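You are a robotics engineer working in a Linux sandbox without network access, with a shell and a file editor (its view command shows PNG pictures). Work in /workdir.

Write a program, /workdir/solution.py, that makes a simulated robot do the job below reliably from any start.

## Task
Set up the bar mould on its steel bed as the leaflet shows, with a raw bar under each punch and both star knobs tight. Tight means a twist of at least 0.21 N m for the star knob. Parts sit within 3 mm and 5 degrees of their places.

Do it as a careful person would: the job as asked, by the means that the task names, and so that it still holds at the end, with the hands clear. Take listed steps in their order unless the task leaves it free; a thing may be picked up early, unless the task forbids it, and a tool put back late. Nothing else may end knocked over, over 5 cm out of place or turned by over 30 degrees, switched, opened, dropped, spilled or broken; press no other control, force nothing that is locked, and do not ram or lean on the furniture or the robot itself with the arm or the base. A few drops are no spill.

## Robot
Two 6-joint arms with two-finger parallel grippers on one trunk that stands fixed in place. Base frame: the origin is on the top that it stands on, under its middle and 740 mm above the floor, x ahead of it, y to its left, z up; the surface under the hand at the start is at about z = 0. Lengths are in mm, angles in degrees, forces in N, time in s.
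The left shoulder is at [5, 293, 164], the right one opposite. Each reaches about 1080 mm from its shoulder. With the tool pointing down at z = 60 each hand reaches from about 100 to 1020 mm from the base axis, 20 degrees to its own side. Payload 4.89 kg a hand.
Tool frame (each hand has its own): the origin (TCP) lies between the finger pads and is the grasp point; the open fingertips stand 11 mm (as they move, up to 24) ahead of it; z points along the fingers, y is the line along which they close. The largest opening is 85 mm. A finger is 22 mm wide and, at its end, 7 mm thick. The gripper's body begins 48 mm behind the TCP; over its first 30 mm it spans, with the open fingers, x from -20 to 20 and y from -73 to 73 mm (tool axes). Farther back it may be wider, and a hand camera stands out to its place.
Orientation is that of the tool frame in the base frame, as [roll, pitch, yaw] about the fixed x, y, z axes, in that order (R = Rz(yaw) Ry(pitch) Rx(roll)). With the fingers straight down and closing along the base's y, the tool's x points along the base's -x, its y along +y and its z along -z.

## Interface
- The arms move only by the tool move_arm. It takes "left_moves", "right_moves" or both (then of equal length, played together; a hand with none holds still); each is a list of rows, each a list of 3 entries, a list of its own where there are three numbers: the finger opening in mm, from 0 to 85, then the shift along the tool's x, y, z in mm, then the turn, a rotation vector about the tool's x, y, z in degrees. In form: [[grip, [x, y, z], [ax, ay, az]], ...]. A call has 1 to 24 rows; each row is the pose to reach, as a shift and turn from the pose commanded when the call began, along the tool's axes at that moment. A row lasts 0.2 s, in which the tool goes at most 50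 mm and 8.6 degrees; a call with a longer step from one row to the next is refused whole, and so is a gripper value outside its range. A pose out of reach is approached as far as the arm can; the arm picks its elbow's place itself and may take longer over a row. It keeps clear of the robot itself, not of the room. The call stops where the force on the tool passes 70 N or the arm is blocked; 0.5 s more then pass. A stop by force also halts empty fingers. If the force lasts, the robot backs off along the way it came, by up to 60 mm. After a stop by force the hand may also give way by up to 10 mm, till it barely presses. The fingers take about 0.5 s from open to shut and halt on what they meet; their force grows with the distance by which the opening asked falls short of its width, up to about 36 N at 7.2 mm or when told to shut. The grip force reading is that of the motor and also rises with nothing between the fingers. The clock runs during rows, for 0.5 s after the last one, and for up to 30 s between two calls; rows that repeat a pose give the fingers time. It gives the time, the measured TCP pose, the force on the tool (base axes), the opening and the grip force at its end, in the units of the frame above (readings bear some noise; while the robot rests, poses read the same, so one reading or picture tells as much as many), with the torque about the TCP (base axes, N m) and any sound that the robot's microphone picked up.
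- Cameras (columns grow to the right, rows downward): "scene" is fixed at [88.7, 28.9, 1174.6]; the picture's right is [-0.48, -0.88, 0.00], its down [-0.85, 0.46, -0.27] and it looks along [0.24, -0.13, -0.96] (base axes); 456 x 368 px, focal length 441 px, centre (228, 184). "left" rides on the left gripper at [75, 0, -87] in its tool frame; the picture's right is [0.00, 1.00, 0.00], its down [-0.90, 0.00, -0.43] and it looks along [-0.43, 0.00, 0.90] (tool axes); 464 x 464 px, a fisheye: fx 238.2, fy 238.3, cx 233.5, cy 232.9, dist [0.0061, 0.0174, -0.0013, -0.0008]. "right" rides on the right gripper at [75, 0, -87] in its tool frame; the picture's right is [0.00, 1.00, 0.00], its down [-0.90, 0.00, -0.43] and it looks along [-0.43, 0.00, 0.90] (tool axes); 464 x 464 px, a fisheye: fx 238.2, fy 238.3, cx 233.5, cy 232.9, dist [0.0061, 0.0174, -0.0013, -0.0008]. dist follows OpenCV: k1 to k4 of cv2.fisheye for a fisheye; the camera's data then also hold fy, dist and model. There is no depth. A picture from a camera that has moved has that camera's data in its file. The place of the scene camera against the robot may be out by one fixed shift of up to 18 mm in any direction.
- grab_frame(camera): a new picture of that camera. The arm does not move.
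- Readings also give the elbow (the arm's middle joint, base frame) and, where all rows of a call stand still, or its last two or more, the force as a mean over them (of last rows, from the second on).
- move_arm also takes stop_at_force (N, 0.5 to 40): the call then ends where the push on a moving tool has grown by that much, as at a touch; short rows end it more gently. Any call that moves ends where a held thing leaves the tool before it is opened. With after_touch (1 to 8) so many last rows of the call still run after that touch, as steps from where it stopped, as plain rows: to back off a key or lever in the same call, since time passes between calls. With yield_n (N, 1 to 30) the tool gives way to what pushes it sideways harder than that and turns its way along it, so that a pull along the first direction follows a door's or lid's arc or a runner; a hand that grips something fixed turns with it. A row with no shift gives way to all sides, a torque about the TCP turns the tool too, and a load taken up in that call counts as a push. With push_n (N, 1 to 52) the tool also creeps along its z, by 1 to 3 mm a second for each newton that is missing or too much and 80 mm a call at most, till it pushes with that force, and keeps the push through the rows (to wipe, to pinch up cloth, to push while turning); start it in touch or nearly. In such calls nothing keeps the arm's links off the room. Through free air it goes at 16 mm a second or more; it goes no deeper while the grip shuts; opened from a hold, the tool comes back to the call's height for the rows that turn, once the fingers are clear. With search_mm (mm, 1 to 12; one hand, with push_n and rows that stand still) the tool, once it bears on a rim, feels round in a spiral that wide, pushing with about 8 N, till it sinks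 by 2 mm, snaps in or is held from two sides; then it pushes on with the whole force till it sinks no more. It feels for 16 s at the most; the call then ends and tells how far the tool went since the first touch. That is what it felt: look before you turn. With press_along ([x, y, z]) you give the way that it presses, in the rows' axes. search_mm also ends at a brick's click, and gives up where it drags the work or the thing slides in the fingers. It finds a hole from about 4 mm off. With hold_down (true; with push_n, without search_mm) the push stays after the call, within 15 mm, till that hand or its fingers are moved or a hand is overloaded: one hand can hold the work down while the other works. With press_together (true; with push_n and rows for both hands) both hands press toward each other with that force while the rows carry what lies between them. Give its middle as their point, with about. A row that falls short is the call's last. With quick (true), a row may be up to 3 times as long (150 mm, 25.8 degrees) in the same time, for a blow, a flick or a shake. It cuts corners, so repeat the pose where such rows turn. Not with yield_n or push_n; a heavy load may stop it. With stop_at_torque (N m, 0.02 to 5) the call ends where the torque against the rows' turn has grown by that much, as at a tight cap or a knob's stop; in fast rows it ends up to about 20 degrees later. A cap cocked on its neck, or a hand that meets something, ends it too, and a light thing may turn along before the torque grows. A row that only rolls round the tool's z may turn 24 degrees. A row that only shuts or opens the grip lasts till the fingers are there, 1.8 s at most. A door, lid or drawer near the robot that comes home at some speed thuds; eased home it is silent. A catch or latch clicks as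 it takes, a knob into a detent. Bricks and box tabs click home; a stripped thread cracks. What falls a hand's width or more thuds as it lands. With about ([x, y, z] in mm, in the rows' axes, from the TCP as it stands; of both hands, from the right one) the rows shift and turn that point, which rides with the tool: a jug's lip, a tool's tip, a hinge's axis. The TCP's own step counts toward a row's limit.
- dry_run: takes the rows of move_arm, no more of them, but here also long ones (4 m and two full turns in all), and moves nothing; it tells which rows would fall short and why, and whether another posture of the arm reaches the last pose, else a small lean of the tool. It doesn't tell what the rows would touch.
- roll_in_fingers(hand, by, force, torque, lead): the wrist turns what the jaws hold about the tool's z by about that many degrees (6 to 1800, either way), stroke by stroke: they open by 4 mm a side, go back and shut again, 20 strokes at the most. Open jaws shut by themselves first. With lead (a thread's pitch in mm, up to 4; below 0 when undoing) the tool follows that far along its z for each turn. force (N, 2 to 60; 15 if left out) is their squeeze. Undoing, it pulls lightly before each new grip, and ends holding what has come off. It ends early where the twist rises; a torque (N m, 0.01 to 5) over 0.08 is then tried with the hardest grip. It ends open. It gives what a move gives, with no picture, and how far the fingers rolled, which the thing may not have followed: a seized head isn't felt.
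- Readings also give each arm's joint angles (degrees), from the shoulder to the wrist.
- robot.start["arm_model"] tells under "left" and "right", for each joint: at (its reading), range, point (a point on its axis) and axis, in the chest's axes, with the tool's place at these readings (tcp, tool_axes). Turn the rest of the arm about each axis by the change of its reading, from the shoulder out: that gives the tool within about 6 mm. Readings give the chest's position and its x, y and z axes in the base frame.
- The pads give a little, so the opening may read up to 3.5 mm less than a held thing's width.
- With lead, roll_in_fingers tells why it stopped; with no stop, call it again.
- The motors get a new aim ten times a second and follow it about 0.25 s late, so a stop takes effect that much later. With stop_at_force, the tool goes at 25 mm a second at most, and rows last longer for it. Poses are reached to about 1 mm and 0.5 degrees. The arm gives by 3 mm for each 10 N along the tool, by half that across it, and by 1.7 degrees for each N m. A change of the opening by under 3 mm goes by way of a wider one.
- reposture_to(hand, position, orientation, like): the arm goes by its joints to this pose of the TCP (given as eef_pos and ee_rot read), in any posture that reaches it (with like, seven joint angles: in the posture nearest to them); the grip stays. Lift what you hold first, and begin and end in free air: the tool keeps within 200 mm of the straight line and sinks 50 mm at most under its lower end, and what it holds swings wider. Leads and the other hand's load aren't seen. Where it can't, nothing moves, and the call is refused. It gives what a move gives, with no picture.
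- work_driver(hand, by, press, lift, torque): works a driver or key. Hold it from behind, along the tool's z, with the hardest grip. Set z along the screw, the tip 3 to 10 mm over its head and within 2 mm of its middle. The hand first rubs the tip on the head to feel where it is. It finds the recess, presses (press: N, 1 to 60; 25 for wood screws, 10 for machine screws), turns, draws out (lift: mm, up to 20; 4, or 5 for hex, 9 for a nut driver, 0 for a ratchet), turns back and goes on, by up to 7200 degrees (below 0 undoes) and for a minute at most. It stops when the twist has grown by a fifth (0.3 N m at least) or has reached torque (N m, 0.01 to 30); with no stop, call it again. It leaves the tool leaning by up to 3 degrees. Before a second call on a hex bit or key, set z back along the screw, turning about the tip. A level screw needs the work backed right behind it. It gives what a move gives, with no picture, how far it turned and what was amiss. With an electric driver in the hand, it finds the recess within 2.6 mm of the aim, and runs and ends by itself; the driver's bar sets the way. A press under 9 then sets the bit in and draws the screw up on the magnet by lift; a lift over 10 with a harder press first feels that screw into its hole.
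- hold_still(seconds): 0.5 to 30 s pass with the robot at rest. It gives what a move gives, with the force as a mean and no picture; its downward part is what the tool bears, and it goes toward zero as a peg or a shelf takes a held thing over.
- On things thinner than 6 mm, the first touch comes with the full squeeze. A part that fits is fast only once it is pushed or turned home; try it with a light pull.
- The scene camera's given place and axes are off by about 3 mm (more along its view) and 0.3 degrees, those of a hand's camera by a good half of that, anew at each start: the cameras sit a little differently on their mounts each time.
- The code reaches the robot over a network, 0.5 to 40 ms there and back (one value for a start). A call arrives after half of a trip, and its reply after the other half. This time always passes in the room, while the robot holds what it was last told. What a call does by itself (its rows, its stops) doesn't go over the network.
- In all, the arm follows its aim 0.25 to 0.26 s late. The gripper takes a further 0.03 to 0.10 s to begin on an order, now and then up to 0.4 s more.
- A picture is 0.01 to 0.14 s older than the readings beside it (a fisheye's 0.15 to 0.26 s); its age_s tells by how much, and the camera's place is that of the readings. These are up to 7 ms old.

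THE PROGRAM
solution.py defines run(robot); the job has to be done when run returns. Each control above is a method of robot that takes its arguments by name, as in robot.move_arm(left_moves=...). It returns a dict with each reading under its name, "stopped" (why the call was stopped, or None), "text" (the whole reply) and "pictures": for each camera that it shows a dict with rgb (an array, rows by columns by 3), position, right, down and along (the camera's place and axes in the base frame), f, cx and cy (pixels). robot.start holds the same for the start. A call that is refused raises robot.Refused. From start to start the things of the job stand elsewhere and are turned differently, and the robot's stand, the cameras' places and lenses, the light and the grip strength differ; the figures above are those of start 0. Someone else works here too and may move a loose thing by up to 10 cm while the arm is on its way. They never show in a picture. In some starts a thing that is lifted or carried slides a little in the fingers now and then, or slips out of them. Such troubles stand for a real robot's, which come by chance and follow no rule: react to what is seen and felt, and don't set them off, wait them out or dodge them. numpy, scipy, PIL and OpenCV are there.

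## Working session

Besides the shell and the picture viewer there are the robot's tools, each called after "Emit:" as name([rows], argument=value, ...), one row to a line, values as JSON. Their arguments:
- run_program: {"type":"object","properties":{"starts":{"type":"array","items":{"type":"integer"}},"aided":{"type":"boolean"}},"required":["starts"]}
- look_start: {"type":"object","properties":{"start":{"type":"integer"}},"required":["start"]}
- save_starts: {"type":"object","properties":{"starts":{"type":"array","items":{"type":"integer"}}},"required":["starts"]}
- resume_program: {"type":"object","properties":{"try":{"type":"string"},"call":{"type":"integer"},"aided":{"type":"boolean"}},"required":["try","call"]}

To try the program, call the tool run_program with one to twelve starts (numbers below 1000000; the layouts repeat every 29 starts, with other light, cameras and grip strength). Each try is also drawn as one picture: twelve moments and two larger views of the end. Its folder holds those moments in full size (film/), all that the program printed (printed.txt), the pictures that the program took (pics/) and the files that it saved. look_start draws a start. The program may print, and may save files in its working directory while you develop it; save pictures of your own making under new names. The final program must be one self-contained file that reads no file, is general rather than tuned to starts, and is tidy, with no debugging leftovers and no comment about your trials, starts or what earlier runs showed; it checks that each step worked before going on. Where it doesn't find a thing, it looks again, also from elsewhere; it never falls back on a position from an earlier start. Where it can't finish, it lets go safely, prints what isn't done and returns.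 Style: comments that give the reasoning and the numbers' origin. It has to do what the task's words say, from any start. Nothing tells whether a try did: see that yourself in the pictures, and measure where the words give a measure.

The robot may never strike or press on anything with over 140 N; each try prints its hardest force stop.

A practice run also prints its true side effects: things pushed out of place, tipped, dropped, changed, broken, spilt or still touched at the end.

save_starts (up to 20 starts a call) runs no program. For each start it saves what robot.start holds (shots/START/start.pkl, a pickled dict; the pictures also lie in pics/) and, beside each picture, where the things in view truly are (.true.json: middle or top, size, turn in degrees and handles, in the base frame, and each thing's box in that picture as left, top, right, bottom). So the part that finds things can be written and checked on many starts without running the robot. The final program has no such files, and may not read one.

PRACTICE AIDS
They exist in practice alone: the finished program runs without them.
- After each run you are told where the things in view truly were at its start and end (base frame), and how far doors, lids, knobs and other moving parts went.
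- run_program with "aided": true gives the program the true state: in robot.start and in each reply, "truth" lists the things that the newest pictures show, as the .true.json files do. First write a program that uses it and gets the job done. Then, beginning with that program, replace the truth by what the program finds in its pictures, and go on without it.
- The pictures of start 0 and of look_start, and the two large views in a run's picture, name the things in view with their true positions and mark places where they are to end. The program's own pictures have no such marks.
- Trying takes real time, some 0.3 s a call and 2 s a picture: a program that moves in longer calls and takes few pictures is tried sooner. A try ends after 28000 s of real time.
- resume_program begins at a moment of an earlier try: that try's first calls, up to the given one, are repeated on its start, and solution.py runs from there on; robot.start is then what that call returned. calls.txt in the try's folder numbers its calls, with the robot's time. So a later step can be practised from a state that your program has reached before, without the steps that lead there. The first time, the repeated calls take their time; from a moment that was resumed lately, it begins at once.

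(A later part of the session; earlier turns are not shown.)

Emit:
run_program(starts=[19,10,12,16])

```text
start 19: the program ran to its end; ended at 1050 s after 704 calls; force stops 0; side effects: none; picture: runs/043_start19/film.png
truly, at the start (base frame, mm): steel mould bed middle [445.0, -3.0, 41.0], turned -90.0 degrees; slotted end block middle [222.0, 257.0, 15.0], turned -148.0 degrees; slotted end block middle [86.0, 134.0, 15.0], turned -178.0 degrees; brass divider middle [345.0, 231.0, 23.0], turned -86.0 degrees; brass divider middle [383.0, 234.0, 23.0], turned -86.0 degrees; brass divider middle [421.0, 236.0, 23.0], turned -86.0 degrees; thick side wall middle [459.0, 239.0, 23.0], turned -86.0 degrees; thick side wall middle [497.0, 241.0, 23.0], turned -86.0 degrees; raw paste bar middle [201.0, -291.0, 6.0], turned -90.0 degrees; wooden punch middle [120.0, -174.0, 16.0], turned -74.0 degrees; raw paste bar middle [237.0, -385.0, 6.0], turned -88.0 degrees; wooden punch middle [426.0, -222.0, 16.0], turned -105.0 degrees; raw paste bar middle [308.0, -196.0, 6.0], turned -87.0 degrees; wooden punch middle [490.0, -262.0, 16.0], turned -87.0 degrees; raw paste bar middle [368.0, -218.0, 6.0], turned -92.0 degrees; wooden punch middle [533.0, -275.0, 16.0], turned -86.0 degrees
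truly, at the end (base frame, mm): steel mould bed middle [445.0, -3.0, 41.0], turned -90.0 degrees; slotted end block middle [445.0, -98.0, 29.0], turned -89.0 degrees; slotted end block middle [443.0, 92.0, 29.0], turned 90.0 degrees; brass divider middle [467.0, -4.0, 29.0], turned -89.0 degrees; brass divider middle [445.0, -4.0, 29.0], turned -90.0 degrees; brass divider middle [434.0, 237.0, 21.0], turned -86.0 degrees; thick side wall middle [458.0, 239.0, 23.0], turned -86.0 degrees; thick side wall middle [496.0, 241.0, 23.0], turned -86.0 degrees; raw paste bar middle [201.0, -291.0, 6.0], turned -90.0 degrees; wooden punch middle [120.0, -174.0, 16.0], turned -74.0 degrees; raw paste bar middle [237.0, -385.0, 6.0], turned -88.0 degrees; wooden punch middle [426.0, -222.0, 16.0], turned -105.0 degrees; raw paste bar middle [308.0, -196.0, 6.0], turned -87.0 degrees; wooden punch middle [490.0, -262.0, 16.0], turned -87.0 degrees; raw paste bar middle [368.0, -218.0, 6.0], turned -92.0 degrees; wooden punch middle [533.0, -275.0, 16.0], turned -86.0 degrees
Setback: the end block slipped out of the fingers
Setback: the brass divider slipped out of the fingers
Setback: the brass divider slipped out of the fingers
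Setback: no brass divider was found within reach
Setback: no brass divider was found within reach
Setback: no brass divider was found within reach
Setback: no brass divider was found within reach
Setback: no brass divider was found within reach
Setback: no brass divider was found within reach
Not done: fitting brass divider, side wall, side wall, raw bar, raw bar, raw bar, raw bar, punch, punch, punch, punch, clamp bar, star knob, star knob
Not done: tightening the star knobs.

start 10: the program ran to its end; ended at 1271 s after 856 calls; force stops 0; side effects: none; picture: runs/043_start10/film.png
truly, at the start (base frame, mm): steel mould bed middle [352.0, -77.0, 41.0], turned -90.0 degrees; slotted end block middle [109.0, 224.0, 15.0], turned -156.0 degrees; slotted end block middle [198.0, 164.0, 15.0], turned -5.0 degrees; brass divider middle [327.0, 207.0, 23.0], turned -62.0 degrees; brass divider middle [360.0, 225.0, 23.0], turned -62.0 degrees; brass divider middle [394.0, 243.0, 23.0], turned -62.0 degrees; thick side wall middle [427.0, 261.0, 23.0], turned -62.0 degrees; thick side wall middle [461.0, 279.0, 23.0], turned -62.0 degrees; raw paste bar middle [148.0, -304.0, 6.0], turned -90.0 degrees; wooden punch middle [484.0, -124.0, 16.0], turned -92.0 degrees; raw paste bar middle [213.0, -289.0, 6.0], turned -74.0 degrees; wooden punch middle [364.0, -346.0, 16.0], turned -83.0 degrees; raw paste bar middle [59.0, -188.0, 6.0], turned 135.0 degrees; wooden punch middle [433.0, -314.0, 16.0], turned -80.0 degrees; raw paste bar middle [289.0, -400.0, 6.0], turned 79.0 degrees; wooden punch middle [485.0, -317.0, 16.0], turned -91.0 degrees
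truly, at the end (base frame, mm): steel mould bed middle [352.0, -77.0, 41.0], turned -90.0 degrees; slotted end block middle [352.0, -172.0, 29.0], turned -90.0 degrees; slotted end block middle [351.0, 18.0, 29.0], turned 90.0 degrees; brass divider middle [352.0, -77.0, 29.0], turned -90.0 degrees; brass divider middle [374.0, -77.0, 29.0], turned -90.0 degrees; brass divider middle [329.0, -78.0, 29.0], turned -90.0 degrees; thick side wall middle [399.0, -76.0, 29.0], turned 90.0 degrees; thick side wall middle [305.0, -76.0, 29.0], turned -90.0 degrees; raw paste bar middle [148.0, -304.0, 6.0], turned -90.0 degrees; wooden punch middle [484.0, -124.0, 16.0], turned -92.0 degrees; raw paste bar middle [213.0, -289.0, 6.0], turned -74.0 degrees; wooden punch middle [364.0, -346.0, 16.0], turned -83.0 degrees; raw paste bar middle [59.0, -188.0, 6.0], turned 135.0 degrees; wooden punch middle [433.0, -314.0, 16.0], turned -80.0 degrees; raw paste bar middle [289.0, -400.0, 6.0], turned 79.0 degrees; wooden punch middle [485.0, -317.0, 16.0], turned -91.0 degrees
Setback: forced drop
Setback: forced drop
Setback: forced drop
Setback: 
Setback: 
Setback: 
Setback: 
Setback: 
Setback: 
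Setback: 
Setback: 
Not done: fitting raw bar, raw bar, raw bar, raw bar, punch, punch, punch, punch, clamp bar, star knob, star knob
Not done: tightening the star knobs.

start 12: the program ran to its end; ended at 1615 s after 1105 calls; force stops 0; side effects: none; picture: runs/043_start12/film.png
truly, at the start (base frame, mm): steel mould bed middle [449.0, -32.0, 41.0], turned -87.0 degrees; slotted end block middle [52.0, 122.0, 15.0], turned 137.0 degrees; slotted end block middle [173.0, 118.0, 15.0], turned -159.0 degrees; brass divider middle [329.0, 206.0, 23.0], turned -74.0 degrees; brass divider middle [366.0, 217.0, 23.0], turned -74.0 degrees; brass divider middle [402.0, 227.0, 23.0], turned -74.0 degrees; thick side wall middle [439.0, 238.0, 23.0], turned -74.0 degrees; thick side wall middle [475.0, 249.0, 23.0], turned -74.0 degrees; raw paste bar middle [200.0, -342.0, 6.0], turned -84.0 degrees; wooden punch middle [397.0, -276.0, 16.0], turned -95.0 degrees; raw paste bar middle [265.0, -273.0, 6.0], turned -92.0 degrees; wooden punch middle [448.0, -294.0, 16.0], turned -90.0 degrees; raw paste bar middle [234.0, -95.0, 6.0], turned 86.0 degrees; wooden punch middle [492.0, -273.0, 16.0], turned -89.0 degrees; raw paste bar middle [316.0, -235.0, 6.0], turned -84.0 degrees; wooden punch middle [539.0, -305.0, 16.0], turned -90.0 degrees
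truly, at the end (base frame, mm): steel mould bed middle [449.0, -32.0, 41.0], turned -87.0 degrees; slotted end block middle [444.0, 63.0, 29.0], turned 93.0 degrees; slotted end block middle [455.0, -127.0, 29.0], turned -87.0 degrees; brass divider middle [427.0, -34.0, 29.0], turned -87.0 degrees; brass divider middle [450.0, -31.0, 29.0], turned -87.0 degrees; brass divider middle [472.0, -31.0, 29.0], turned -87.0 degrees; thick side wall middle [497.0, -28.0, 29.0], turned -87.0 degrees; thick side wall middle [402.0, -35.0, 29.0], turned -87.0 degrees; raw paste bar middle [415.0, -34.0, 20.0], turned -87.0 degrees; wooden punch middle [397.0, -276.0, 16.0], turned -95.0 degrees; raw paste bar middle [484.0, -32.0, 20.0], turned -87.0 degrees; wooden punch middle [448.0, -294.0, 16.0], turned -90.0 degrees; raw paste bar middle [438.0, -32.0, 20.0], turned 93.0 degrees; wooden punch middle [492.0, -273.0, 16.0], turned -89.0 degrees; raw paste bar middle [460.0, -32.0, 20.0], turned -86.0 degrees; wooden punch middle [539.0, -305.0, 16.0], turned -90.0 degrees
Setback: the end block slipped out of the fingers
Setback: forced drop
Setback: the end block slipped out of the fingers
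Setback: forced drop
Setback: forced drop
Setback: 
Setback: 
Setback: 
Setback: 
Setback: 
Setback: 
Setback: 
Setback: 
Not done: fitting punch, punch, punch, punch, clamp bar, star knob, star knob
Not done: tightening the star knobs.

start 16: the program ran to its end; ended at 1637 s after 1227 calls; force stops 0; side effects: none; picture: runs/043_start16/film.png
truly, at the start (base frame, mm): steel mould bed middle [426.0, 70.0, 41.0], turned -93.0 degrees; slotted end block middle [272.0, 204.0, 15.0], turned -162.0 degrees; slotted end block middle [271.0, 419.0, 15.0], turned -179.0 degrees; brass divider middle [339.0, 301.0, 23.0], turned -91.0 degrees; brass divider middle [377.0, 300.0, 23.0], turned -91.0 degrees; brass divider middle [415.0, 299.0, 23.0], turned -91.0 degrees; thick side wall middle [453.0, 298.0, 23.0], turned -91.0 degrees; thick side wall middle [491.0, 297.0, 23.0], turned -91.0 degrees; raw paste bar middle [136.0, -261.0, 6.0], turned -33.0 degrees; wooden punch middle [398.0, -193.0, 16.0], turned -96.0 degrees; raw paste bar middle [114.0, -96.0, 6.0], turned 94.0 degrees; wooden punch middle [443.0, -205.0, 16.0], turned -90.0 degrees; raw paste bar middle [278.0, -260.0, 6.0], turned 111.0 degrees; wooden punch middle [504.0, -253.0, 16.0], turned 96.0 degrees; raw paste bar middle [352.0, -180.0, 6.0], turned -88.0 degrees; wooden punch middle [631.0, -203.0, 16.0], turned -11.0 degrees
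truly, at the end (base frame, mm): steel mould bed middle [426.0, 70.0, 41.0], turned -93.0 degrees; slotted end block middle [431.0, 165.0, 29.0], turned 87.0 degrees; slotted end block middle [422.0, -25.0, 29.0], turned -93.0 degrees; brass divider middle [426.0, 71.0, 29.0], turned -93.0 degrees; brass divider middle [449.0, 69.0, 29.0], turned -93.0 degrees; brass divider middle [404.0, 72.0, 29.0], turned -93.0 degrees; thick side wall middle [474.0, 69.0, 29.0], turned -93.0 degrees; thick side wall middle [379.0, 73.0, 29.0], turned -93.0 degrees; wooden punch middle [461.0, 69.0, 42.0], turned -93.0 degrees; wooden punch middle [438.0, 69.0, 42.0], turned -93.0 degrees; wooden punch middle [415.0, 70.0, 42.0], turned 87.0 degrees; wooden punch middle [392.0, 72.0, 42.0], turned -93.0 degrees; red clamp bar middle [425.0, 70.0, 65.0], turned -93.0 degrees; star knob middle [179.0, 226.0, 11.0], turned 38.0 degrees; star knob middle [187.0, 150.0, 11.0], turned 78.0 degrees
Setback: forced drop
Setback: the punch slipped out of the fingers
Setback: forced drop
Setback: forced drop
Setback: 
Setback: 
Setback: 
Setback: 
Setback: 
Setback: 
Setback: 
Setback: 
Not done: fitting star knob, star knob
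Not done: tightening the star knobs.
```

```bash
cd /workdir && ls && wc -l src/*.py && tail -n 60 runs/043_start19/log.txt | cut -c1-220
```

```text
__pycache__
base.py
build.sh
cal0.py
col.py
crop.py
dev.py
drop.py
e.py
ed.py
ev.pkl
ev.py
ex.py
exp.py
f.sh
fake.py
final.py
final_039.py
kd.py
last.py
lay.py
lg.sh
meas.py
mkdrop.py
mkres.py
nf.py
off.py
off2.py
pics
prof.pkl
res.py
runs
seq.py
shots
sol.py
solution.py
src
src_029
src_033
src_039
start0
sv.py
t1.py
t10.py
t11.py
t12.py
t13.py
t14.py
t15.py
t16.py
t17.py
t18.py
t19.py
t2.py
t20.py
t3.py
t4.py
t5.py
t6.py
t6u.py
t7.py
t8.py
t9.py
v
vt.py
x1.py
  235 src/a_model.py
  549 src/b_vision.py
  378 src/c_motion.py
  687 src/d_job.py
 1849 total
stock brass divider [(433, 236, 23, 94, 0.42)]
stock side wall [(458, 238, 38, 94, 0.75), (495, 240, 37, 94, 0.68)]
stock raw bar [(367, -217, 11, 88, 0.62), (308, -195, 11, 93, 0.6), (237, -384, 11, 92, 0.58), (200, -290, 11, 90, 0.55)]
stock punch [(533, -275, 32, 94, 0.8), (490, -262, 31, 93, 0.76), (119, -174, 31, 106, 0.73), (425, -222, 31, 75, 0.71)]
stock clamp bar [(271, 24, 14, 68, 0.77)]
stock star knob [(207, -117, 22, -9, 0.82), (151, 6, 22, -9, 0.76)]
  stray [([432.0, 238.0, 28.0], 94, 30, 0.7), ([436.0, 236.0, 16.0], 94, 30, 0.66), ([428.0, 234.0, 40.0], 94, 30, 0.53), ([440.0, 238.0, 4.0], 94, 30, 0.46), ([433.0, 237.0, 23.0], 93, 30, 0.78), ([433.0, 236.0, 24.0], 
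<131><132><133><134>  locate 4 [426.41 236.35  30.75] [ 0.   -1.75 92.98] 0.65
     fit 4 [426.18 235.26  35.31] [-0.01 -0.06 93.58] 0.47
  locate 30 [434.07 237.23  23.21] [ 0.    0.28 94.17] 0.94
     fit 30 [433.94 237.21  23.  ] [-0.    0.1  93.69] 0.78
  FOUND 30 [434. 237.  23.] False
SEAT brass divider 719.80 574 130
SETBACK no brass divider was found within reach
<135><136><137><138><139><140><141><142><143><144><145><146><147><148><149><150><151><152><153>stock rack [(358, 256, 20, 94, 0.44)]
stock brass divider [(443, 236, 29, 93, 0.34)]
stock side wall [(458, 237, 36, 94, 0.73), (496, 239, 34, 94, 0.63)]
stock raw bar [(367, -217, 11, 88, 0.61), (308, -195, 11, 93, 0.58), (200, -289, 11, 90, 0.54), (236, -384, 11, 92, 0.53)]
stock punch [(533, -275, 32, 94, 0.75), (425, -221, 32, 75, 0.73), (120, -174, 31, 106, 0.72), (490, -261, 32, 93, 0.72)]
stock clamp bar [(271, 24, 14, 68, 0.75)]
stock star knob [(207, -117, 22, -8, 0.77), (150, 6, 22, -9, 0.76)]
  stray [([432.0, 236.0, 28.0], 94, 30, 0.71), ([436.0, 236.0, 16.0], 94, 30, 0.7), ([428.0, 234.0, 40.0], 94, 30, 0.55), ([440.0, 240.0, 4.0], 94, 30, 0.47), ([433.0, 237.0, 23.0], 93, 30, 0.8), ([433.0, 237.0, 23.0], 9
<154><155><156><157>  locate 4 [425.89 234.91  29.52] [ 0.    0.97 94.23] 0.65
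     fit 4 [426.02 234.53  34.46] [-0.01  1.   93.83] 0.47
  locate 30 [434.   237.54  22.88] [ 0.    0.07 93.99] 0.94
     fit 30 [433.8  237.15  22.7 ] [-0.    0.09 93.66] 0.78
  FOUND 30 [434. 237.  23.] True
SEAT brass divider 829.80 655 155
SETBACK no brass divider was found within reach
<158><159><160><161><162><163><164><165><166><167><168><169><170><171><172><173><174><175><176>stock rack [(418, 236, 20, 2, 0.46)]
stock brass divider [(433, 237, 23, 93, 0.42)]
stock side wall [(458, 238, 38, 94, 0.74), (495, 240, 37, 94, 0.68)]
stock raw bar [(367, -217, 11, 88, 0.61), (308, -196, 11, 93, 0.6), (200, -289, 11, 90, 0.55), (236, -384, 11, 92, 0.53)]
stock punch [(533, -275, 32, 94, 0.81), (425, -222, 32, 75, 0.74), (490, -262, 31, 93, 0.72), (119, -174, 31, 106, 0.72)]
stock clamp bar [(271, 24, 14, 68, 0.75)]
stock star knob [(207, -117, 22, -9, 0.79), (150, 6, 22, -8, 0.74), (83, -336, 22, 0, 0.29)]
  stray [([432.0, 238.0, 28.0], 94, 30, 0.71), ([436.0, 238.0, 16.0], 94, 30, 0.66), ([428.0, 234.0, 40.0], 92, 30, 0.51), ([438.0, 240.0, 4.0], 94, 30, 0.47), ([433.0, 238.0, 24.0], 93, 30, 0.77), ([433.0, 238.0, 23.0],
<177><178><179><180>  locate 4 [426.36 236.46  30.49] [-0.   -1.31 93.48] 0.65
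     fit 4 [426.07 234.89  33.98] [-0.    1.02 93.76] 0.47
  locate 30 [434.26 237.9   22.95] [-0.    0.21 93.89] 0.94
     fit 30 [433.96 237.31  22.61] [-0.    0.14 93.68] 0.76
  FOUND 30 [434. 237.  23.] False
SEAT brass divider 940.20 749 178
SETBACK no brass divider was found within reach
<181><182><183><184><185><186><187><188><189><190><191><192><193><194><195><196><197><198><199>stock rack [(418, 236, 20, 4, 0.45)]
stock brass divider [(433, 236, 23, 93, 0.42)]
stock side wall [(458, 238, 38, 94, 0.74), (495, 240, 37, 94, 0.69)]
stock raw bar [(367, -217, 11, 88, 0.62), (308, -195, 11, 93, 0.58), (200, -289, 11, 90, 0.54), (236, -384, 11, 92, 0.54)]
stock punch [(533, -275, 32, 95, 0.78), (490, -262, 32, 93, 0.73), (120, -174, 31, 106, 0.72), (425, -222, 32, 75, 0.68)]
stock clamp bar [(271, 24, 14, 68, 0.74)]
stock star knob [(207, -117, 22, -8, 0.78), (151, 6, 22, -8, 0.74)]
  stray [([432.0, 236.0, 28.0], 92, 30, 0.7), ([436.0, 238.0, 16.0], 94, 30, 0.65), ([428.0, 234.0, 40.0], 94, 30, 0.53), ([438.0, 240.0, 4.0], 94, 30, 0.47), ([433.0, 237.0, 23.0], 94, 30, 0.77), ([433.0, 237.0, 24.0], 
<200><201><202><203>  locate 4 [425.88 236.4   31.74] [-0.   -2.38 93.45] 0.65
     fit 4 [425.87 238.9   34.76] [-0.   -0.04 93.52] 0.46
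  locate 30 [433.93 236.44  22.87] [ 0.   -0.2  93.46] 0.94
     fit 30 [433.84 237.19  22.74] [-0.    0.11 93.75] 0.75
  FOUND 30 [434. 237.  23.] False
SEAT brass divider 1049.70 833 202
SETBACK no brass divider was found within reach
SEAT DONE 1049.70 835
```

```bash
cd /workdir && cat src/d_job.py
```

```text
# ----------------------------------------------------------- choosing grips

HOVER = 75.0    # from here the hand's camera has a whole part in view
# Plain grips come first, then leaning ones, then shallow ones for parts in a tight spot:
# the tool's tilts, the shares of the full bite, and the cost up to which they will do.
GRIP_STYLES = (([0], [1], 15), ([-15, 15, -30, 30], [1], 30), ([0, -20, 20, -40], [0.7, 0.4], np.inf))


@dataclass
class Grip:
    """One way to take hold of a thing."""
    hand: Hand
    thing: Thing
    hold: Frame    # the tool, seen from the part
    opening: float
    cost: float

    def pose(self, above=0.0):
        return self.hand.pose_of(self.thing.frame @ self.hold.raised(above))


def seatings(hand, hold, seat, obstacles):
    """The tool frames, seen from the bed, that bring a part so held into its seat,
    each after its cost. All parts but the blocks fit more than one way round."""
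    kind, bed = seat.kind, hand.room.bed
    if kind is KNOB and hold.axes[2, 2] > -0.995:
        return    # it has to turn about the tool's z
    for spin in {KNOB: range(0, 360, 30), BLOCK: [0]}.get(kind, (0, 180)):
        tool = seat.frame @ level(0, 0, 0, spin) @ hold
        lowest = (bed @ tool).raised(seat.drop)
        gap = box_gap(lowest.inner(obstacles), gripper_boxes(kind.width + 6))
        posture = Posture(hand.side, lowest)
        if gap > 0.1 and all(hand.room.arm_gap(p) > MARGIN for p in (posture, Posture(hand.side, lowest.raised(60)))):
            if kind is not KNOB or 125 < posture.twist < 163:    # a whole stroke must fit in the wrist's range
                yield 4 / max(gap, 1) + abs(posture.twist) / 200, tool


def grips(hands, thing, seat, tilts, depths=(1.0,)):
    """The ways to grip a thing with room for the fingers and the arm."""
    kind, room = thing.kind, hands[0].room
    obstacles = room.obstacles(but=thing)
    # Off the middle a part may pivot, but its near end must show well to the camera;
    # a fallen one is taken near an end, which leaves the middle to the other hand.
    best_offset = -15 if kind is seat.kind else -60
    offsets = [d for d in range(-75, 76, 15) if abs(d) < kind.length / 2 - 3]
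    for heading, offset, tilt, depth in product(range(0, 360, 36 if kind is KNOB else 180), offsets, tilts, depths):
        tips = [offset, 0, 11 * np.sin(np.radians(abs(tilt))) - depth * kind.bite]
        hold = level(0, 0, 0, heading).nudged([*tips, 0, tilt, 0]) @ FINGERS_DOWN.raised(fingertip(kind.width))
        tool, hover = thing.frame @ hold, thing.frame @ hold.raised(HOVER)
        gap, play = max((min(box_gap(tool.inner(obstacles), gripper_boxes(kind.width + 2 * play)), play), play)
                        for play in (9 if thing.astray else 6, 4, 3, 2, 1.5))
        opening = kind.width + 2 * play
        above = min(box_gap((thing.frame @ hold.raised(z)).inner(obstacles), gripper_boxes(opening))
                    for z in (HOVER / 2, HOVER))
        lowest = tool.outer(lattice((-11, 11), (-opening / 2 - 7, opening / 2 + 7), [fingertip(opening)]))[:, 2].min()
        if min(gap, lowest) < 0.3 or above < 3:
            continue
        for hand in hands:
            if min(room.arm_gap(Posture(hand.side, frame)) for frame in (tool, hover)) < MARGIN:
                continue
            pose = hand.pose_of(tool)
            cost = (abs(offset - best_offset) / 15 + abs(tilt) / 8 + 10 * (1 - depth) + 8 / gap + 20 / above
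                    + max(0, -hand.side * pose[1]) / 60)
            if kind is seat.kind:    # a hold that doesn't suit the seat means putting the part down again
                cost += min((effort + abs(hand.pose_of(room.bed @ put)[5] - pose[5]) / 120
                             for effort, put in seatings(hand, hold, seat, obstacles)), default=40)
            yield Grip(hand, thing, hold, opening, cost)


def by_cost(candidates):
    return sorted(candidates, key=lambda grip: grip.cost)


# ------------------------------------------------------------------ the job

TIGHT = 0.27          # the task's 0.21 N m, and twice the scatter of a reading
FIRM = 0.38           # aimed at for a reserve; a weak grip slips over the lobes before that
STROKE = 288.0        # four lobes of a knob, so that each new grip sits like the last
SEATED = 1.7          # a hand that ends this near its goal has brought its part all the way
PROBE = 34.0          # fingers this far over a seat clear a part that hangs on the mould's rim
HALF_SQUEEZE = 4.5    # paste is soft: the fingers are asked to shut only this far past its width
PATIENCE = 8          # setbacks in a row after which the job is given up
HANDY = (200, -220), (540, 220)    # corners of the area that both hands reach with ease


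class Job:
    def __init__(self, robot):
        self.robot, self.room, readings = robot, Room(), dict(robot.start)
        self.hands = [Hand(name, robot, readings, self.room) for name in SIDE]
        self.hands[0].other, self.hands[1].other = self.hands[::-1]
        self.tried = []    # the grips that were begun for the seat in hand
        self.calibrated = False
        self.twists = [0.0, 0.0]    # what the knobs withstood when last tried

    @property
    def tight(self):
        return min(self.twists) > TIGHT

    # ---- finding things

    def sweep(self, hand, shift=0.0):
        """Views of the hand's half of the table, all from above the leaflet's top.
        The arm's links stay within the width of its foot, and so off any wall."""
        views = []
        for x, y, z, pitch in ((570, 290, 310, 0), (480, 80, 310, 0), (290, 120, 270, -30), (370, 300, 300, -20)):
            hand.go(downward(x - shift, (y - shift) * hand.side, z, 180, pitch))
            views.append(hand.look())
        hand.go(hand.parks[0])
        return views

    def peer(self, hand):
        """Views into the table's corners: beside the leaflet, the arm's foot and the mast."""
        views = []
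        for x, y, z, turn in ((620, 380, 200, 0), (420, 460, 200, 0), (260, 460, 200, 0), (160, 200, 200, 0),
                              (330, 200, 200, 90), (330, 0, 200, -90)):
            if way := hand.route(downward(x, y * hand.side, z, 180 + turn * hand.side)):
                hand.go(*way)
                views.append(hand.look())
        hand.travel(hand.parks[0])
        return views

    def bed_view(self, hand, heading):
        """The pose from which a hand has the whole bed in view, and its load is clear of the studs."""
        hang = hand.load.frame.outer(top_face(hand.load.kind))[:, 2].max() if hand.load else 0
        return hand.pose_of(level(*self.room.bed.origin, heading) @ level(-40, 0, max(145, 120 + hang)) @ FINGERS_DOWN)

    def circle_bed(self, hand):
        """Views of the bed from its four sides."""
        views, poses = [], [self.bed_view(hand, self.room.bed.yaw + yaw) for yaw in range(0, 360, 90)]
        hand.make_room(*poses)
        for pose in sorted(poses, key=lambda pose: -hand.side * pose[5]):
            if way := hand.route(pose):
                hand.go(*way)
                views.append(hand.look())
        return views

    def first_survey(self, shift):
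        """Find the walls, the leaflet and the bed, and calibrate the cameras; gives the views."""
        room = self.room
        for hand in sorted(self.hands, key=lambda hand: -hand.side * hand.aim[1]):
            hand.go(hand.parks[0])
        views = [view for hand in self.hands for view in self.sweep(hand, shift)]
        room.corner, room.sheet = find_corner(views), find_leaflet(views)
        beds = search(views, BED, BED.height, room.area, cell=3)
        room.bed = beds[0].frame if beds and room.sheet else None
        if room.bed is None:
            raise Setback("the bed or the leaflet was not seen")
        close = [view for hand in self.hands[::-1] for view in self.circle_bed(hand)]
        room.bed = calibrate(views + close, room.bed)
        log("bed", room.bed.origin, room.bed.yaw, np.array([agreement([view], BED, room.bed) for view in close]), "sheet", room.sheet.origin, room.sheet.yaw, room.corner)
        # A bed that was moved meanwhile fits with two of its four sides at best.
        self.calibrated = len(close) > 3 and agreement(close, BED, room.bed) > 0.65
        if not self.calibrated:
            raise Setback("the views of the bed don't agree")
        return views

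    def survey(self, setbacks):
        """Take stock from above; after more than one setback, from other places too."""
        if self.room.bed:
            self.free_hands()
            self.park()
        shift = 15.0 * (setbacks % 3)
        if self.calibrated:
            views = [view for hand in self.hands for view in self.sweep(hand, shift)]
            if setbacks > 1:
                views += [view for hand in self.hands for view in self.peer(hand)]
        else:
            views = self.first_survey(shift)
        self.take_stock(views)

    def take_stock(self, views):
        """List the loose parts. One that has moved may lie anyhow, and gets a closer look."""
        room, before = self.room, self.room.things
        room.things = search(views, RACK, RACK.height, room.area, least=0.3)[:1]
        log("stock rack", [(*t.frame.origin.astype(int).tolist(), round(t.frame.yaw), round(float(t.score), 2)) for t in room.things])
        for kind in PARTS:
            if wanted := len(room.empty_seats(kind)):
                found = [thing for thing in find_parts(views, kind, room) if not room.over_bed(thing)]
                log("stock", kind.name, [(*t.frame.origin.astype(int).tolist(), round(t.frame.yaw), round(float(t.score), 2)) for t in found])
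                found.sort(key=lambda thing: 0.15 * len(self.tries_at(thing)) - thing.score)
                room.things += found[:wanted]
        for kind in LONG_PARTS:
            self.find_strays(views, kind, [thing for thing in room.loose(kind)
                                           if any(alike(thing, old) for old in before or room.things)
                                           and not self.tries_at(thing)])
        plain = [knob for knob in room.loose(KNOB) if knob.score > 0.55]    # knobs score about 0.75, shadows 0.4
        if room.fitted(CLAMP) and len(plain) < len(room.empty_seats(KNOB)):    # one may have fallen onto the mould
            close = [view.without(room.fitted(KNOB)) for view in self.circle_bed(self.hands[0])]
            room.things += find_knobs_on_mould(close, room)[:1]

    def find_strays(self, views, kind, unmoved):
        """Look for a kind's other loose parts in what the known ones leave free of the views."""
        room, found = self.room, []
        for _ in range(len(room.empty_seats(kind)) - len(unmoved)):
            known = unmoved + found + room.fitted(kind)
            masked = [view.without(known) for view in views]
            if (hint := find_stray(masked, kind, room)) is None:
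                break
            close = [view.without(known) for view in self.look_round(hint.frame)]
            thing = locate(nearest(masked + close, hint.frame, 6), kind, hint.frame)
            if thing.score < 0.3:
                break
            thing.astray = not alike(thing, Thing(thing.kind, room.rests(thing.kind, thing.frame)[-1]))
            log("  FOUND", thing.kind.width, thing.frame.origin.round(), thing.astray)
            for seat in room.empty_seats(kind):    # it may have fallen into place; a touch will tell
                ends = (room.bed @ seat.frame).inner(thing.frame.outer(lattice((-50, 50), [0], [0])))
                if thing.kind is kind and abs(abs(ends) - [50, 0, 0]).max() < 4:
                    seat.filled, seat.guided = True, False
                    break
            else:
                found.append(thing)
        if found:
            room.things = [thing for thing in room.things if thing.kind.name != kind.name] + unmoved + found

    def look_round(self, frame):
        """Close views of a place from four sides."""
        hand, views = max(self.hands, key=lambda hand: hand.side * frame.origin[1]), []
        for x, y in ((50, 70), (-50, 70), (-50, -70), (50, -70)):
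            eye = level(*frame.origin[:2], 150, frame.yaw).outer([x, y, 0])
            tools = (level(*eye, heading) @ level(-75, 0, 0) @ FINGERS_DOWN for heading in (180, 90, 270, 0))
            if way := next(filter(None, (hand.route(hand.pose_of(tool)) for tool in tools)), None):
                hand.go(*way)
                views.append(hand.look())
        hand.travel(hand.parks[0])
        return views

    def tries_at(self, thing):
        return [grip for grip in self.tried if dist(grip.thing.frame.origin, thing.frame.origin) < 25]

    def sight(self, hand, thing, kind):
        """Measure afresh, from where the hand is, how and where a part lies."""
        view = hand.look()
        if thing.astray and coverage(view, thing.kind, thing.frame) > 0.5:
            return    # one view can only confirm what several have shown
        ways = [measure(view, shape, frame) for shape in shapes(kind) for frame in self.room.rests(shape, thing.frame)]
        seen = max(ways, key=lambda way: way.score + 0.1 * (way.kind is thing.kind))
        if seen.score < 0.6:
            raise Setback(f"the {kind.name} is not where it was seen")
        thing.kind, thing.frame = seen.kind, seen.frame

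    def watch_bed(self, hand, heading):
        """Look down on the bed, which is loose and may have moved; gives the view."""
        room = self.room
        for _ in range(3):
            pose = self.bed_view(hand, heading)
            pose = self.bed_view(hand, heading - 25 * np.fix(hand.posture_at(pose).twist / 160))
            hand.make_room(pose, hand.aim)
            hand.travel(pose)
            view = hand.look()
            frame, good = fit([view], BED, room.bed, (2, 2, 0.01, 0.01, 0.01, 2), (6, 3, 2))
            log("  bed", room.bed.inner(frame.origin), frame.yaw - room.bed.yaw, good)
            if np.nanmean([*good[1::2], 0.5]) > 0.55 and np.nanmax([*good[::2], 0]) > 0.4:
                x, y, _ = room.bed.inner(frame.origin)
                change = np.array([x, y, 0, wrap(frame.yaw - room.bed.yaw)])
                slight = (abs(change) < (1, 1, 1, 0.5)).all()    # as likely to be noise as to be real
                room.bed = room.bed @ level(*change * (0.5 if slight else 1))
                return view
            self.find_bed(hand)
        raise Setback("the bed was not seen")

    def find_bed(self, hand):
        """Find the bed again after it was moved."""
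        log("  BED MOVED")
        hand.go(at_least(hand.aim, 150))
        hand.make_room(downward(380, 0, 280, 180))
        hand.travel(downward(380, 0, 280, 180))
        beds = search([hand.look()], BED, BED.height, self.room.area, least=0.3, cell=3)
        if not beds:
            raise Setback("the bed was not seen")
        x, y, z = beds[0].frame.origin
        self.room.bed = level(x, y, z, self.room.bed.yaw + wrap(beds[0].frame.yaw - self.room.bed.yaw, 180))
< truncated lines 272-379 >
...                 taker.go(*way)
                        return grip
            raise Setback(f"the {taker.name} hand can't take the {kind.name} over")

        reach()
        thing = measure(taker.look(), kind, thing.frame, (8, 4, 0.01, 0.01, 0.01, 8))
        if thing.score < 0.5:
            raise Setback(f"the {kind.name} was not seen in the {giver.name} hand")
        self.close_on(reach())
        giver.let_go()
        giver.go(shifted(giver.aim, -HOVER * giver.tool.axes[:, 2]), pace=12)
        return taker

    def free_patches(self, hand):
        """The poses, handiest first, that stand the held part on bare table, with
        room for the fingers beside it and the arm over it when it is fetched again."""
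        room, kind = self.room, hand.load.kind
        taken = KDTree(room.obstacles()[:, :2])
        spots = [level(x, y, kind.height, yaw) for x, y, yaw in
                 product(range(150, 661, 25), range(-500, 501, 25), range(0, 360, 45))]
        poses = [hand.pose_of(spot @ hand.load.frame.inverse()) for spot in spots
                 if room.on_table(face := spot.outer(top_face(kind))).all() and taken.query(face[:, :2])[0].min() > 24]
        for pose in sorted(poses, key=lambda p: leg_length(hand.aim, p) + 3 * dist(p[:2], np.clip(p[:2], *HANDY))):
            if all(room.arm_gap(hand.posture_at(p)) > 2 * MARGIN for p in (pose, downward(*pose[:2], 30, 180))):
                yield pose

    def put_down(self, hand):
        """Stand what the hand holds on the table.

        A touch far too early means that something lies there, or that the part hangs
        askew. If it comes again elsewhere, a move away from the low end lays the part level."""
        kind, bump, drag = hand.load.kind, None, 0.0
        for pose in islice((pose for pose in self.free_patches(hand) if not drag or dist(pose[:2], bump) > 60), 20):
            along = turn_z(pose[5])[:, 0]
            above = at_least(shifted(pose, -drag * along), 150)
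            if not (hand.make_room(pose, above) and (way := hand.route(above, then=[pose]))):
                continue
            hand.go(*way)
            hand.feel((pose[2] - above[2] - 20) * UP, 6, step=4)
            height = hand.pose[2] - pose[2]
            log("  put down", pose, hand.pose - pose, hand.reading("moment"))
            if height > kind.bite + 3:    # more than it can have slid down in the fingers
                if not drag:
                    bump, drag = pose[:2], np.copysign(height, np.cross(hand.reading("moment"), UP) @ along)
                    hand.go(above)
                    continue
                hand.feel(pose[:3] - hand.aim[:3], 25)
            self.room.things.append(Thing(kind, self.room.rests(kind, hand.tool @ hand.load.frame)[0]))
            hand.let_go()
            hand.rise(HOVER)
            return
        raise Setback(f"there is no free place for the {kind.name}")

    # ---- fitting

    def insert(self, hand, seat):
        """Bring the held part into its seat as far as the fingers can go."""
        kind, room = seat.kind, self.room
        ways = [(cost + abs(hand.pose_of(room.bed @ tool)[5] - hand.aim[5]) / 120, tool)
                for cost, tool in seatings(hand, hand.load.frame.inverse().raised(1), seat, room.obstacles())]
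        if not ways:
            raise Setback(f"the {kind.name} needs another grip")
        tool = min(ways, key=lambda way: way[0])[1].raised(-1)
        self.watch_bed(hand, (room.bed @ tool).yaw)
        above = hand.pose_of(room.bed @ tool.raised(seat.travel + 18))
        hand.make_room(above, hand.aim)
        hand.travel(at_least(above, hand.aim[2]))
        early = hand.feel((above[2] - hand.aim[2]) * UP, 7, step=5)
        slide = self.ends_in_hand(hand, hand.look()) - hand.load.ends
        log("  slide", slide, hand.width, early)
        if early or abs(slide[0]) > 3.5:    # less may be the light on a chamfer; if not, it is felt out
            raise Setback(f"the {kind.name} slid in the fingers")
        for aside in ((0, 0), (0, 0), (1, 0), (-1, 0), (0, 0.8), (0, -0.8), (2, 0), (-2, 0)):
            home = hand.pose_of(room.bed @ level(*aside, 0) @ tool)
            hand.line_up(shifted(home, (seat.travel + 5) * UP))
            log("  lined", hand.pose - home)
            if self.sink(hand, seat, home[2]):
                return home
        raise Setback(f"the {kind.name} did not go in")

    def sink(self, hand, seat, home_z):
        """Lower the held part, harder only once it has entered; tells whether it got down."""
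        goal = home_z + seat.drop
        for force in (7, 12, 12):
            hand.feel((goal - hand.aim[2] - (0 if seat.drop else 2)) * UP, force, step=2.5)
            log("  insert", hand.pose[2] - goal, bool(hand.readings["stopped"]))
            if seat.kind is KNOB:    # its bore is plain for the first 2.7 mm
                return hand.pose[2] < goal + seat.travel - 1 and self.catch_thread(hand)
            if hand.pose[2] < goal + SEATED:
                return True
            if hand.pose[2] > home_z + seat.travel - 6:
                return False
        return hand.pose[2] < goal + seat.kind.bite + 2    # it may have slid down in the fingers; a touch will tell

    def catch_thread(self, hand):
        """Give the held knob its first stroke; a light pull tells whether it has caught."""
        start = hand.aim
        if hand.screw(STROKE, 0.25, 13, press=1) > STROKE - 1:
            hand.play([shifted(hand.aim, 4.5 * UP)] * 4)
            log("  pull", hand.reading("force"))
            if hand.reading("force")[2] < -4:    # friction on the stud makes 3 N at most
                hand.play([shifted(hand.aim, -3.5 * UP)])
                return True
        hand.go(shifted(start, UP))
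        return False

    def run_down(self, hand, home):
        """Screw the knob down till just over the clamp: tightened alone, it would tip the clamp."""
        hand.load = None
        while (angle := min((hand.aim[2] - home[2] - 0.4) * 360 / PITCH, STROKE)) > 30:
            hand.set_grip(KNOB.width + 12)
            hand.screw(-STROKE, 1.0, 23)
            hand.set_grip(0.0)
            if hand.screw(angle, TIGHT, 20) < STROKE - 1:
                break
        hand.set_grip(KNOB.width + 12)

    def take_up(self, hand, seat):
        """Turn a knob on by half a millimetre at most; gives the twist that it withstood at first.

        The twist is read at rest between small steps: after a stop by torque the
        wrist springs back, which could undo the knob."""
        knob = lobe_turn(self.watch_bed(hand, hand.aim[5]), self.room.bed @ seat.frame)
        poses = [hand.pose_of(knob @ level(0, 0, fingertip(KNOB.width) - KNOB.bite, yaw) @ FINGERS_DOWN)
                 for yaw in range(0, 360, 36)]
        pose = min(poses, key=lambda pose: abs(hand.posture_at(pose).twist - STROKE / 4))
        hand.set_grip(KNOB.width + 12)
        hand.travel(shifted(pose, 30 * UP))
        if hand.feel(-30 * UP, 7, step=5):
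            raise Setback("the fingers met something beside the star knob")
        hand.line_up(pose)
        hand.set_grip(0.0)
        if abs(hand.width - KNOB.width) > 4:
            seat.filled = seat.checked = False
            raise Setback("a star knob is not on its stud")
        twists = [0.0]
        for count in range(14):
            hand.screw(7 if count < 6 or max(twists) > TIGHT / 2 else 18, 2 * FIRM, 4)
            twists.append(hand.reading("moment")[2])
            if twists[-1] > FIRM:
                break
        log("  twist", len(twists) - 1, round(max(twists[:8]), 2), round(max(twists), 2))
        hand.set_grip(KNOB.width + 12)
        hand.rise(30)
        return max(twists[:8])    # the pads creep by up to half a lobe before they hold

    def tighten(self):
        """Tighten the knobs by turns, so that the clamp stays level."""
        hand = self.lowest_first()[0]
        for _ in range(15):
            self.twists = [self.take_up(hand, seat) for seat in self.room.seats if seat.kind is KNOB]
            if self.tight:
                return
        raise Setback("the star knobs did not get tight")

    def fingertips_at(self, hand, frame):
        """The pose that puts the shut fingers on a frame's origin, along its x."""
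        poses = [hand.pose_of(frame @ level(0, 0, fingertip(0), yaw) @ FINGERS_DOWN) for yaw in (0, 180)]
        return min(poses, key=lambda pose: abs(pose[5] - hand.aim[5]) + 360 * (abs(hand.posture_at(pose).twist) > 155))

    def height_at(self, hand, seat, end):
        """Feel with shut fingers how far one end of a part stands too high. Over
        a raw bar the thin fingertips reach only 4 mm into the channel."""
        top = self.room.bed @ seat.frame.raised(max(WALL.height - 4 - seat.frame.origin[2], 0))
        reach = 30 if seat.kind is CLAMP else 55    # pressed beyond the punches, the clamp would tip
        pose = self.fingertips_at(hand, top @ level(reach * end, 0, 0))
        hand.set_grip(0.0)
        hand.travel(shifted(pose, PROBE * UP))
        hand.feel(-(PROBE if seat.kind is RAW else PROBE + 4) * UP, 7, step=4)
        height = hand.pose[2] - pose[2]
        hand.go(shifted(pose, PROBE * UP))
        log("  probe", height)
        return height

    def nudge(self, hand, seat, end):
        """Ease in an end that hangs on the mould's rim: centre it between the
        fingers, then push it off the end block."""
        log("  nudge", end)
        kind, bed = seat.kind, self.room.bed
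        pinch = self.fingertips_at(hand, bed @ seat.frame @ level(60 * end, 0, max(seat.drop - kind.bite, 1.5)))
        hand.travel(shifted(pinch, PROBE * UP))
        hand.set_grip(kind.width + 12)
        hand.feel(-PROBE * UP, 5)
        hand.set_grip(kind.width - 3)
        hand.set_grip(kind.width + 6)
        hand.rise(PROBE)
        hand.set_grip(0.0)
        beyond = level(end * (kind.length / 2 + 35), seat.frame.origin[1], WALL.height + 2.5)
        push = self.fingertips_at(hand, bed @ beyond)
        hand.travel(shifted(push, 45 * UP))
        hand.feel(-45 * UP, 5, step=5)
        hand.feel(-end * 26 * bed.axes[:, 0], 4, step=2)    # the fingers' edge comes 2 mm past the end's place
        hand.go(shifted(hand.aim, 4 * end * bed.axes[:, 0]))
        hand.rise(45)

    def press_home(self, hand, seat):
        """Help down a part that was let go short of its seat; tells whether both ends got there."""
        for attempt in range(4):
            heights = {end: self.height_at(hand, seat, end) for end in (-1, 1)}
            if max(heights.values()) < 2.2:
                return True
            if 0 < attempt < 3 and seat.kind in (*PLATES, RAW, PUNCH):    # the touch alone often does it
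                self.nudge(hand, seat, max(heights, key=heights.get))
        return False

    def shows(self, hand, seat):
        """Look from above whether a seat has its part."""
        share = coverage(self.watch_bed(hand, hand.aim[5]), seat.kind, self.room.bed @ seat.frame)
        log("  shows", share)
        return share > 0.3

    def fill(self, seat):
        """Fetch a part and fit it."""
        hand = self.take(seat)
        if hand.load.astray:
            self.put_down(hand)
            hand = self.take(seat)
        if hand.load.kind is not seat.kind:
            hand = self.hand_over(hand, seat)
        home = self.insert(hand, seat)
        seat.filled, seat.guided = True, seat.kind is KNOB or hand.pose[2] < home[2] + SEATED
        if seat.kind is KNOB:
            self.run_down(hand, home)
        else:
            hand.let_go()
        hand.rise(seat.kind.bite + 24)

    def check(self, seat):
        """Make sure, by touch and by eye, that a fitted part sits in its place."""
        hand = self.lowest_first()[0]
        seat.filled = seat.checked = (seat.guided or self.press_home(hand, seat)) and self.shows(hand, seat)
        if not seat.checked:
            raise Setback(f"the {seat.kind.name} is not in its place")
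        self.tried = []

    # ---- the whole

    def lowest_first(self):
        return sorted(self.hands, key=lambda hand: hand.aim[2])

    def free_hands(self):
        """Back out of whatever was going on, and put down what is still held."""
        for hand in self.hands:
            if hand.load and not hand.holds:
                hand.load = None
            if not hand.load and hand.width > hand.grip + 1.5:
                hand.set_grip(min(hand.width + 6, OPEN))
            if hand.aim[2] < 140:
                hand.go(at_least(hand.aim, min(hand.aim[2] + 50, 140)), pace=12)
        for hand in self.hands:
            if hand.load:
                self.put_down(hand)

    def park(self):
        for hand in self.lowest_first():
            hand.travel(hand.parks[0])
            hand.set_grip(OPEN)

    def work(self):
        """Do the steps in order; after a setback, look afresh and go on from there."""
        setbacks, informed = 0, False
        while not self.tight and setbacks < PATIENCE:
            seat = next((seat for seat in self.room.seats if not seat.checked), None)
            try:
                if not informed:
                    self.survey(setbacks)
                    informed = True
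                log("SEAT", seat.kind.name if seat else "tighten", self.hands[0].readings["clock"], round(time.time() - T0), round(time.process_time()))
                if seat is None:
                    self.tighten()
                else:
                    if not seat.filled:
                        self.fill(seat)
                    self.check(seat)
                setbacks = 0
            except Exception as trouble:    # a refused call or a senseless picture needs a fresh look, too
                print("Setback:", trouble)
                log("SETBACK", trouble)
                setbacks, informed = setbacks + 1, False

    def leave(self):
        """End with empty hands, high over the table."""
        for last in (False, False, True):
            try:
                for hand in self.hands:
                    if last and hand.load:    # no free patch was found: it goes on whatever is below
                        hand.feel(-hand.aim[2] * UP, 6)
                        hand.let_go()
                if self.room.bed:
                    self.free_hands()
                    self.park()
                return
            except (Setback, self.robot.Refused) as trouble:
                print("Setback:", trouble)
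        print("Not done: parking the hands.")


def run(robot):
    job = Job(robot)
    job.work()
    job.leave()
    missing = [seat.kind.name for seat in job.room.seats if not seat.checked]
    if missing:
        print("Not done: fitting", ", ".join(missing))
    if job.tight:
        print("The mould is set up; its knobs withstand {:.2f} and {:.2f} N m.".format(*job.twists))
    else:
        print("Not done: tightening the star knobs.")
    log("SEAT DONE", job.hands[0].readings["clock"], round(time.time() - T0))
```

```bash
cd /workdir && sed -n 268,385p src/d_job.py
```

```text
        if not beds:
            raise Setback("the bed was not seen")
        x, y, z = beds[0].frame.origin
        self.room.bed = level(x, y, z, self.room.bed.yaw + wrap(beds[0].frame.yaw - self.room.bed.yaw, 180))
        self.room.bed, _ = fit(self.circle_bed(hand), BED, self.room.bed)

    # ---- taking and giving

    def approach(self, things, seat, near=None):
        """Bring a hand over one of the things, ready for the best grip that it can reach.

        Gives the grip, and whether it is so like the one called near that the hand stayed."""
        def change(grip):
            return 3 * (grip.hand is not near.hand) + leg_length(grip.pose(HOVER), near.hand.aim) / 100 if near else 0

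        def repetition(grip):    # what has failed is better tried another way
            return sum(1 + 5 * (leg_length(old.pose(), grip.pose()) < 40) for old in self.tries_at(grip.thing))

        candidates = []
        for tilts, depths, limit in GRIP_STYLES:
            candidates += [replace(grip, cost=grip.cost + change(grip) + repetition(grip))
                           for thing in things for grip in grips(self.hands, thing, seat, tilts, depths)]
            worthwhile = (grip for grip in by_cost(candidates) if grip.cost < limit
                          and grip.hand.park_clear_of(grip.pose(HOVER), grip.pose()) is not None)
            for grip in islice(worthwhile, 30):
                hand, hover = grip.hand, grip.pose(HOVER)
                grip.cost = np.inf
                stays = near and change(grip) < 0.6
                if not stays:
                    hand.make_room(hover, grip.pose())
                hand.set_grip(grip.opening)
                if way := hand.route(hover, then=[grip.pose()]):
                    if not stays:
                        hand.go(*way)
                    return grip, stays
        raise Setback(f"no {seat.kind.name} was found within reach")

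    def take(self, seat):
        """Pick up a part for this seat; gives the hand that holds it."""
        things = self.room.loose(seat.kind)
        strays = [thing for thing in things if thing.astray]    # these are in the way of others
        grip, _ = self.approach(strays or things, seat)
        try:
            for _ in range(4):    # the close look can show that another grip is needed
                self.sight(grip.hand, grip.thing, seat.kind)
                grip, ready = self.approach([grip.thing], seat, near=grip)
                if ready:
                    self.close_on(grip)
                    self.room.things.remove(grip.thing)
                    grip.hand.go(shifted(grip.hand.aim, HOVER * UP), pace=12)
                    return grip.hand
            raise Setback(f"no steady grip was found on the {seat.kind.name}")
        finally:
            self.tried.append(grip)

    def close_on(self, grip):
        hand, thing, kind = grip.hand, grip.thing, grip.thing.kind
        log("  grip", hand.name, grip.hold.origin, grip.pose(), grip.opening, hand.readings["clock"])
        clear = kind.bite + 4 + max(LOOSE_TOP - thing.frame.origin[2], 0)
        hand.line_up(grip.pose(clear))
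        lowest = grip.pose(-2 if kind.height < 10 else 0)    # a flat plate is gripped right on its ground
        touched = hand.feel(lowest[:3] - grip.pose(clear)[:3], 7, step=5)
        if touched and hand.pose[2] > grip.pose()[2] + 2.5 + 2 * thing.astray:
            raise Setback(f"the fingers met something beside the {kind.name}")
        if kind is KNOB:    # it is going to turn about the TCP
            hand.line_up(grip.pose())
        hand.set_grip(kind.width - HALF_SQUEEZE if kind.name == RAW.name else 0.0)
        if kind is RAW and hand.width < RAW.width - 2:    # it lies on its side
            hand.set_grip(RAW.height - HALF_SQUEEZE)
        log("  closed", hand.width, hand.reading("grip_force"), hand.pose - grip.pose())
        # The pads centre the part and turn it their way; along them it stays where it lay.
        place = thing.frame.inner(hand.tool.origin)
        place -= grip.hold.axes[:, 1] * (grip.hold.axes[:, 1] @ place)
        # One that keeps being missed is taken as it comes, to be gripped again in the open.
        astray, fallen = thing.astray or len(self.tries_at(thing)) > 1, kind not in PARTS
        if thing.astray or fallen:    # off the ground it squares up between the pads, one way or the other
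            hand.rise(12)
        sideways = abs(hand.width + 1 - kind.height) < abs(hand.width + 1 - kind.width)
        if sideways and kind in TOPPLED and (thing.astray or fallen or kind is RAW):
            kind, place, astray = TOPPLED[kind], place - (kind.width - kind.height) * UP, kind is not RAW
        load = hand.load = Thing(kind, Frame(place, grip.hold.axes).inverse(), astray=astray)
        load.ends = self.ends_in_hand(hand, hand.look())
        log("  held", load.ends, hand.width)
        if not hand.holds or (abs(load.ends[0]) > 4 and not astray):
            hand.load = None
            raise Setback(f"the fingers missed the {kind.name}")

    def ends_in_hand(self, hand, view):
        """How the held part's ends show: first the one that the camera sees best."""
        if hand.load.kind is KNOB:
            return np.zeros(2)
        ends = end_places(view, hand.load.kind, view.tool @ hand.load.frame)
        ends = ends if hand.load.frame.axes[0, 0] > 0 else -ends[::-1]
        return ends[::-1] if np.isnan(ends[0]) else ends

    def hand_over(self, giver, seat):
        """Right a part that lay on its side: the hands meet at a right angle."""
        log("  HANDOVER")
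        taker, kind = giver.other, seat.kind
        pose = downward(400, 0, 260, 180, roll=45 * giver.side)
        giver.make_room(pose)
        giver.travel(pose)
        middle = giver.tool @ giver.load.frame @ level(0, 0, -kind.width / 2)
        top = max((middle.nudged([0, 0, 0, roll, 0, 0]) for roll in (-90, 90)), key=lambda frame: frame.axes[2, 2])
        thing = Thing(kind, top @ level(0, 0, kind.height / 2))

        def reach():
            for grip in by_cost(grips([taker], thing, seat, [0])):
                if abs(grip.pose()[0] - pose[0]) > 44:    # the width of a gripper's links, and a little
                    taker.set_grip(grip.opening)
                    if way := taker.route(grip.pose(HOVER), then=[grip.pose()]):
                        taker.go(*way)
                        return grip
            raise Setback(f"the {taker.name} hand can't take the {kind.name} over")

        reach()
        thing = measure(taker.look(), kind, thing.frame, (8, 4, 0.01, 0.01, 0.01, 8))
        if thing.score < 0.5:
```

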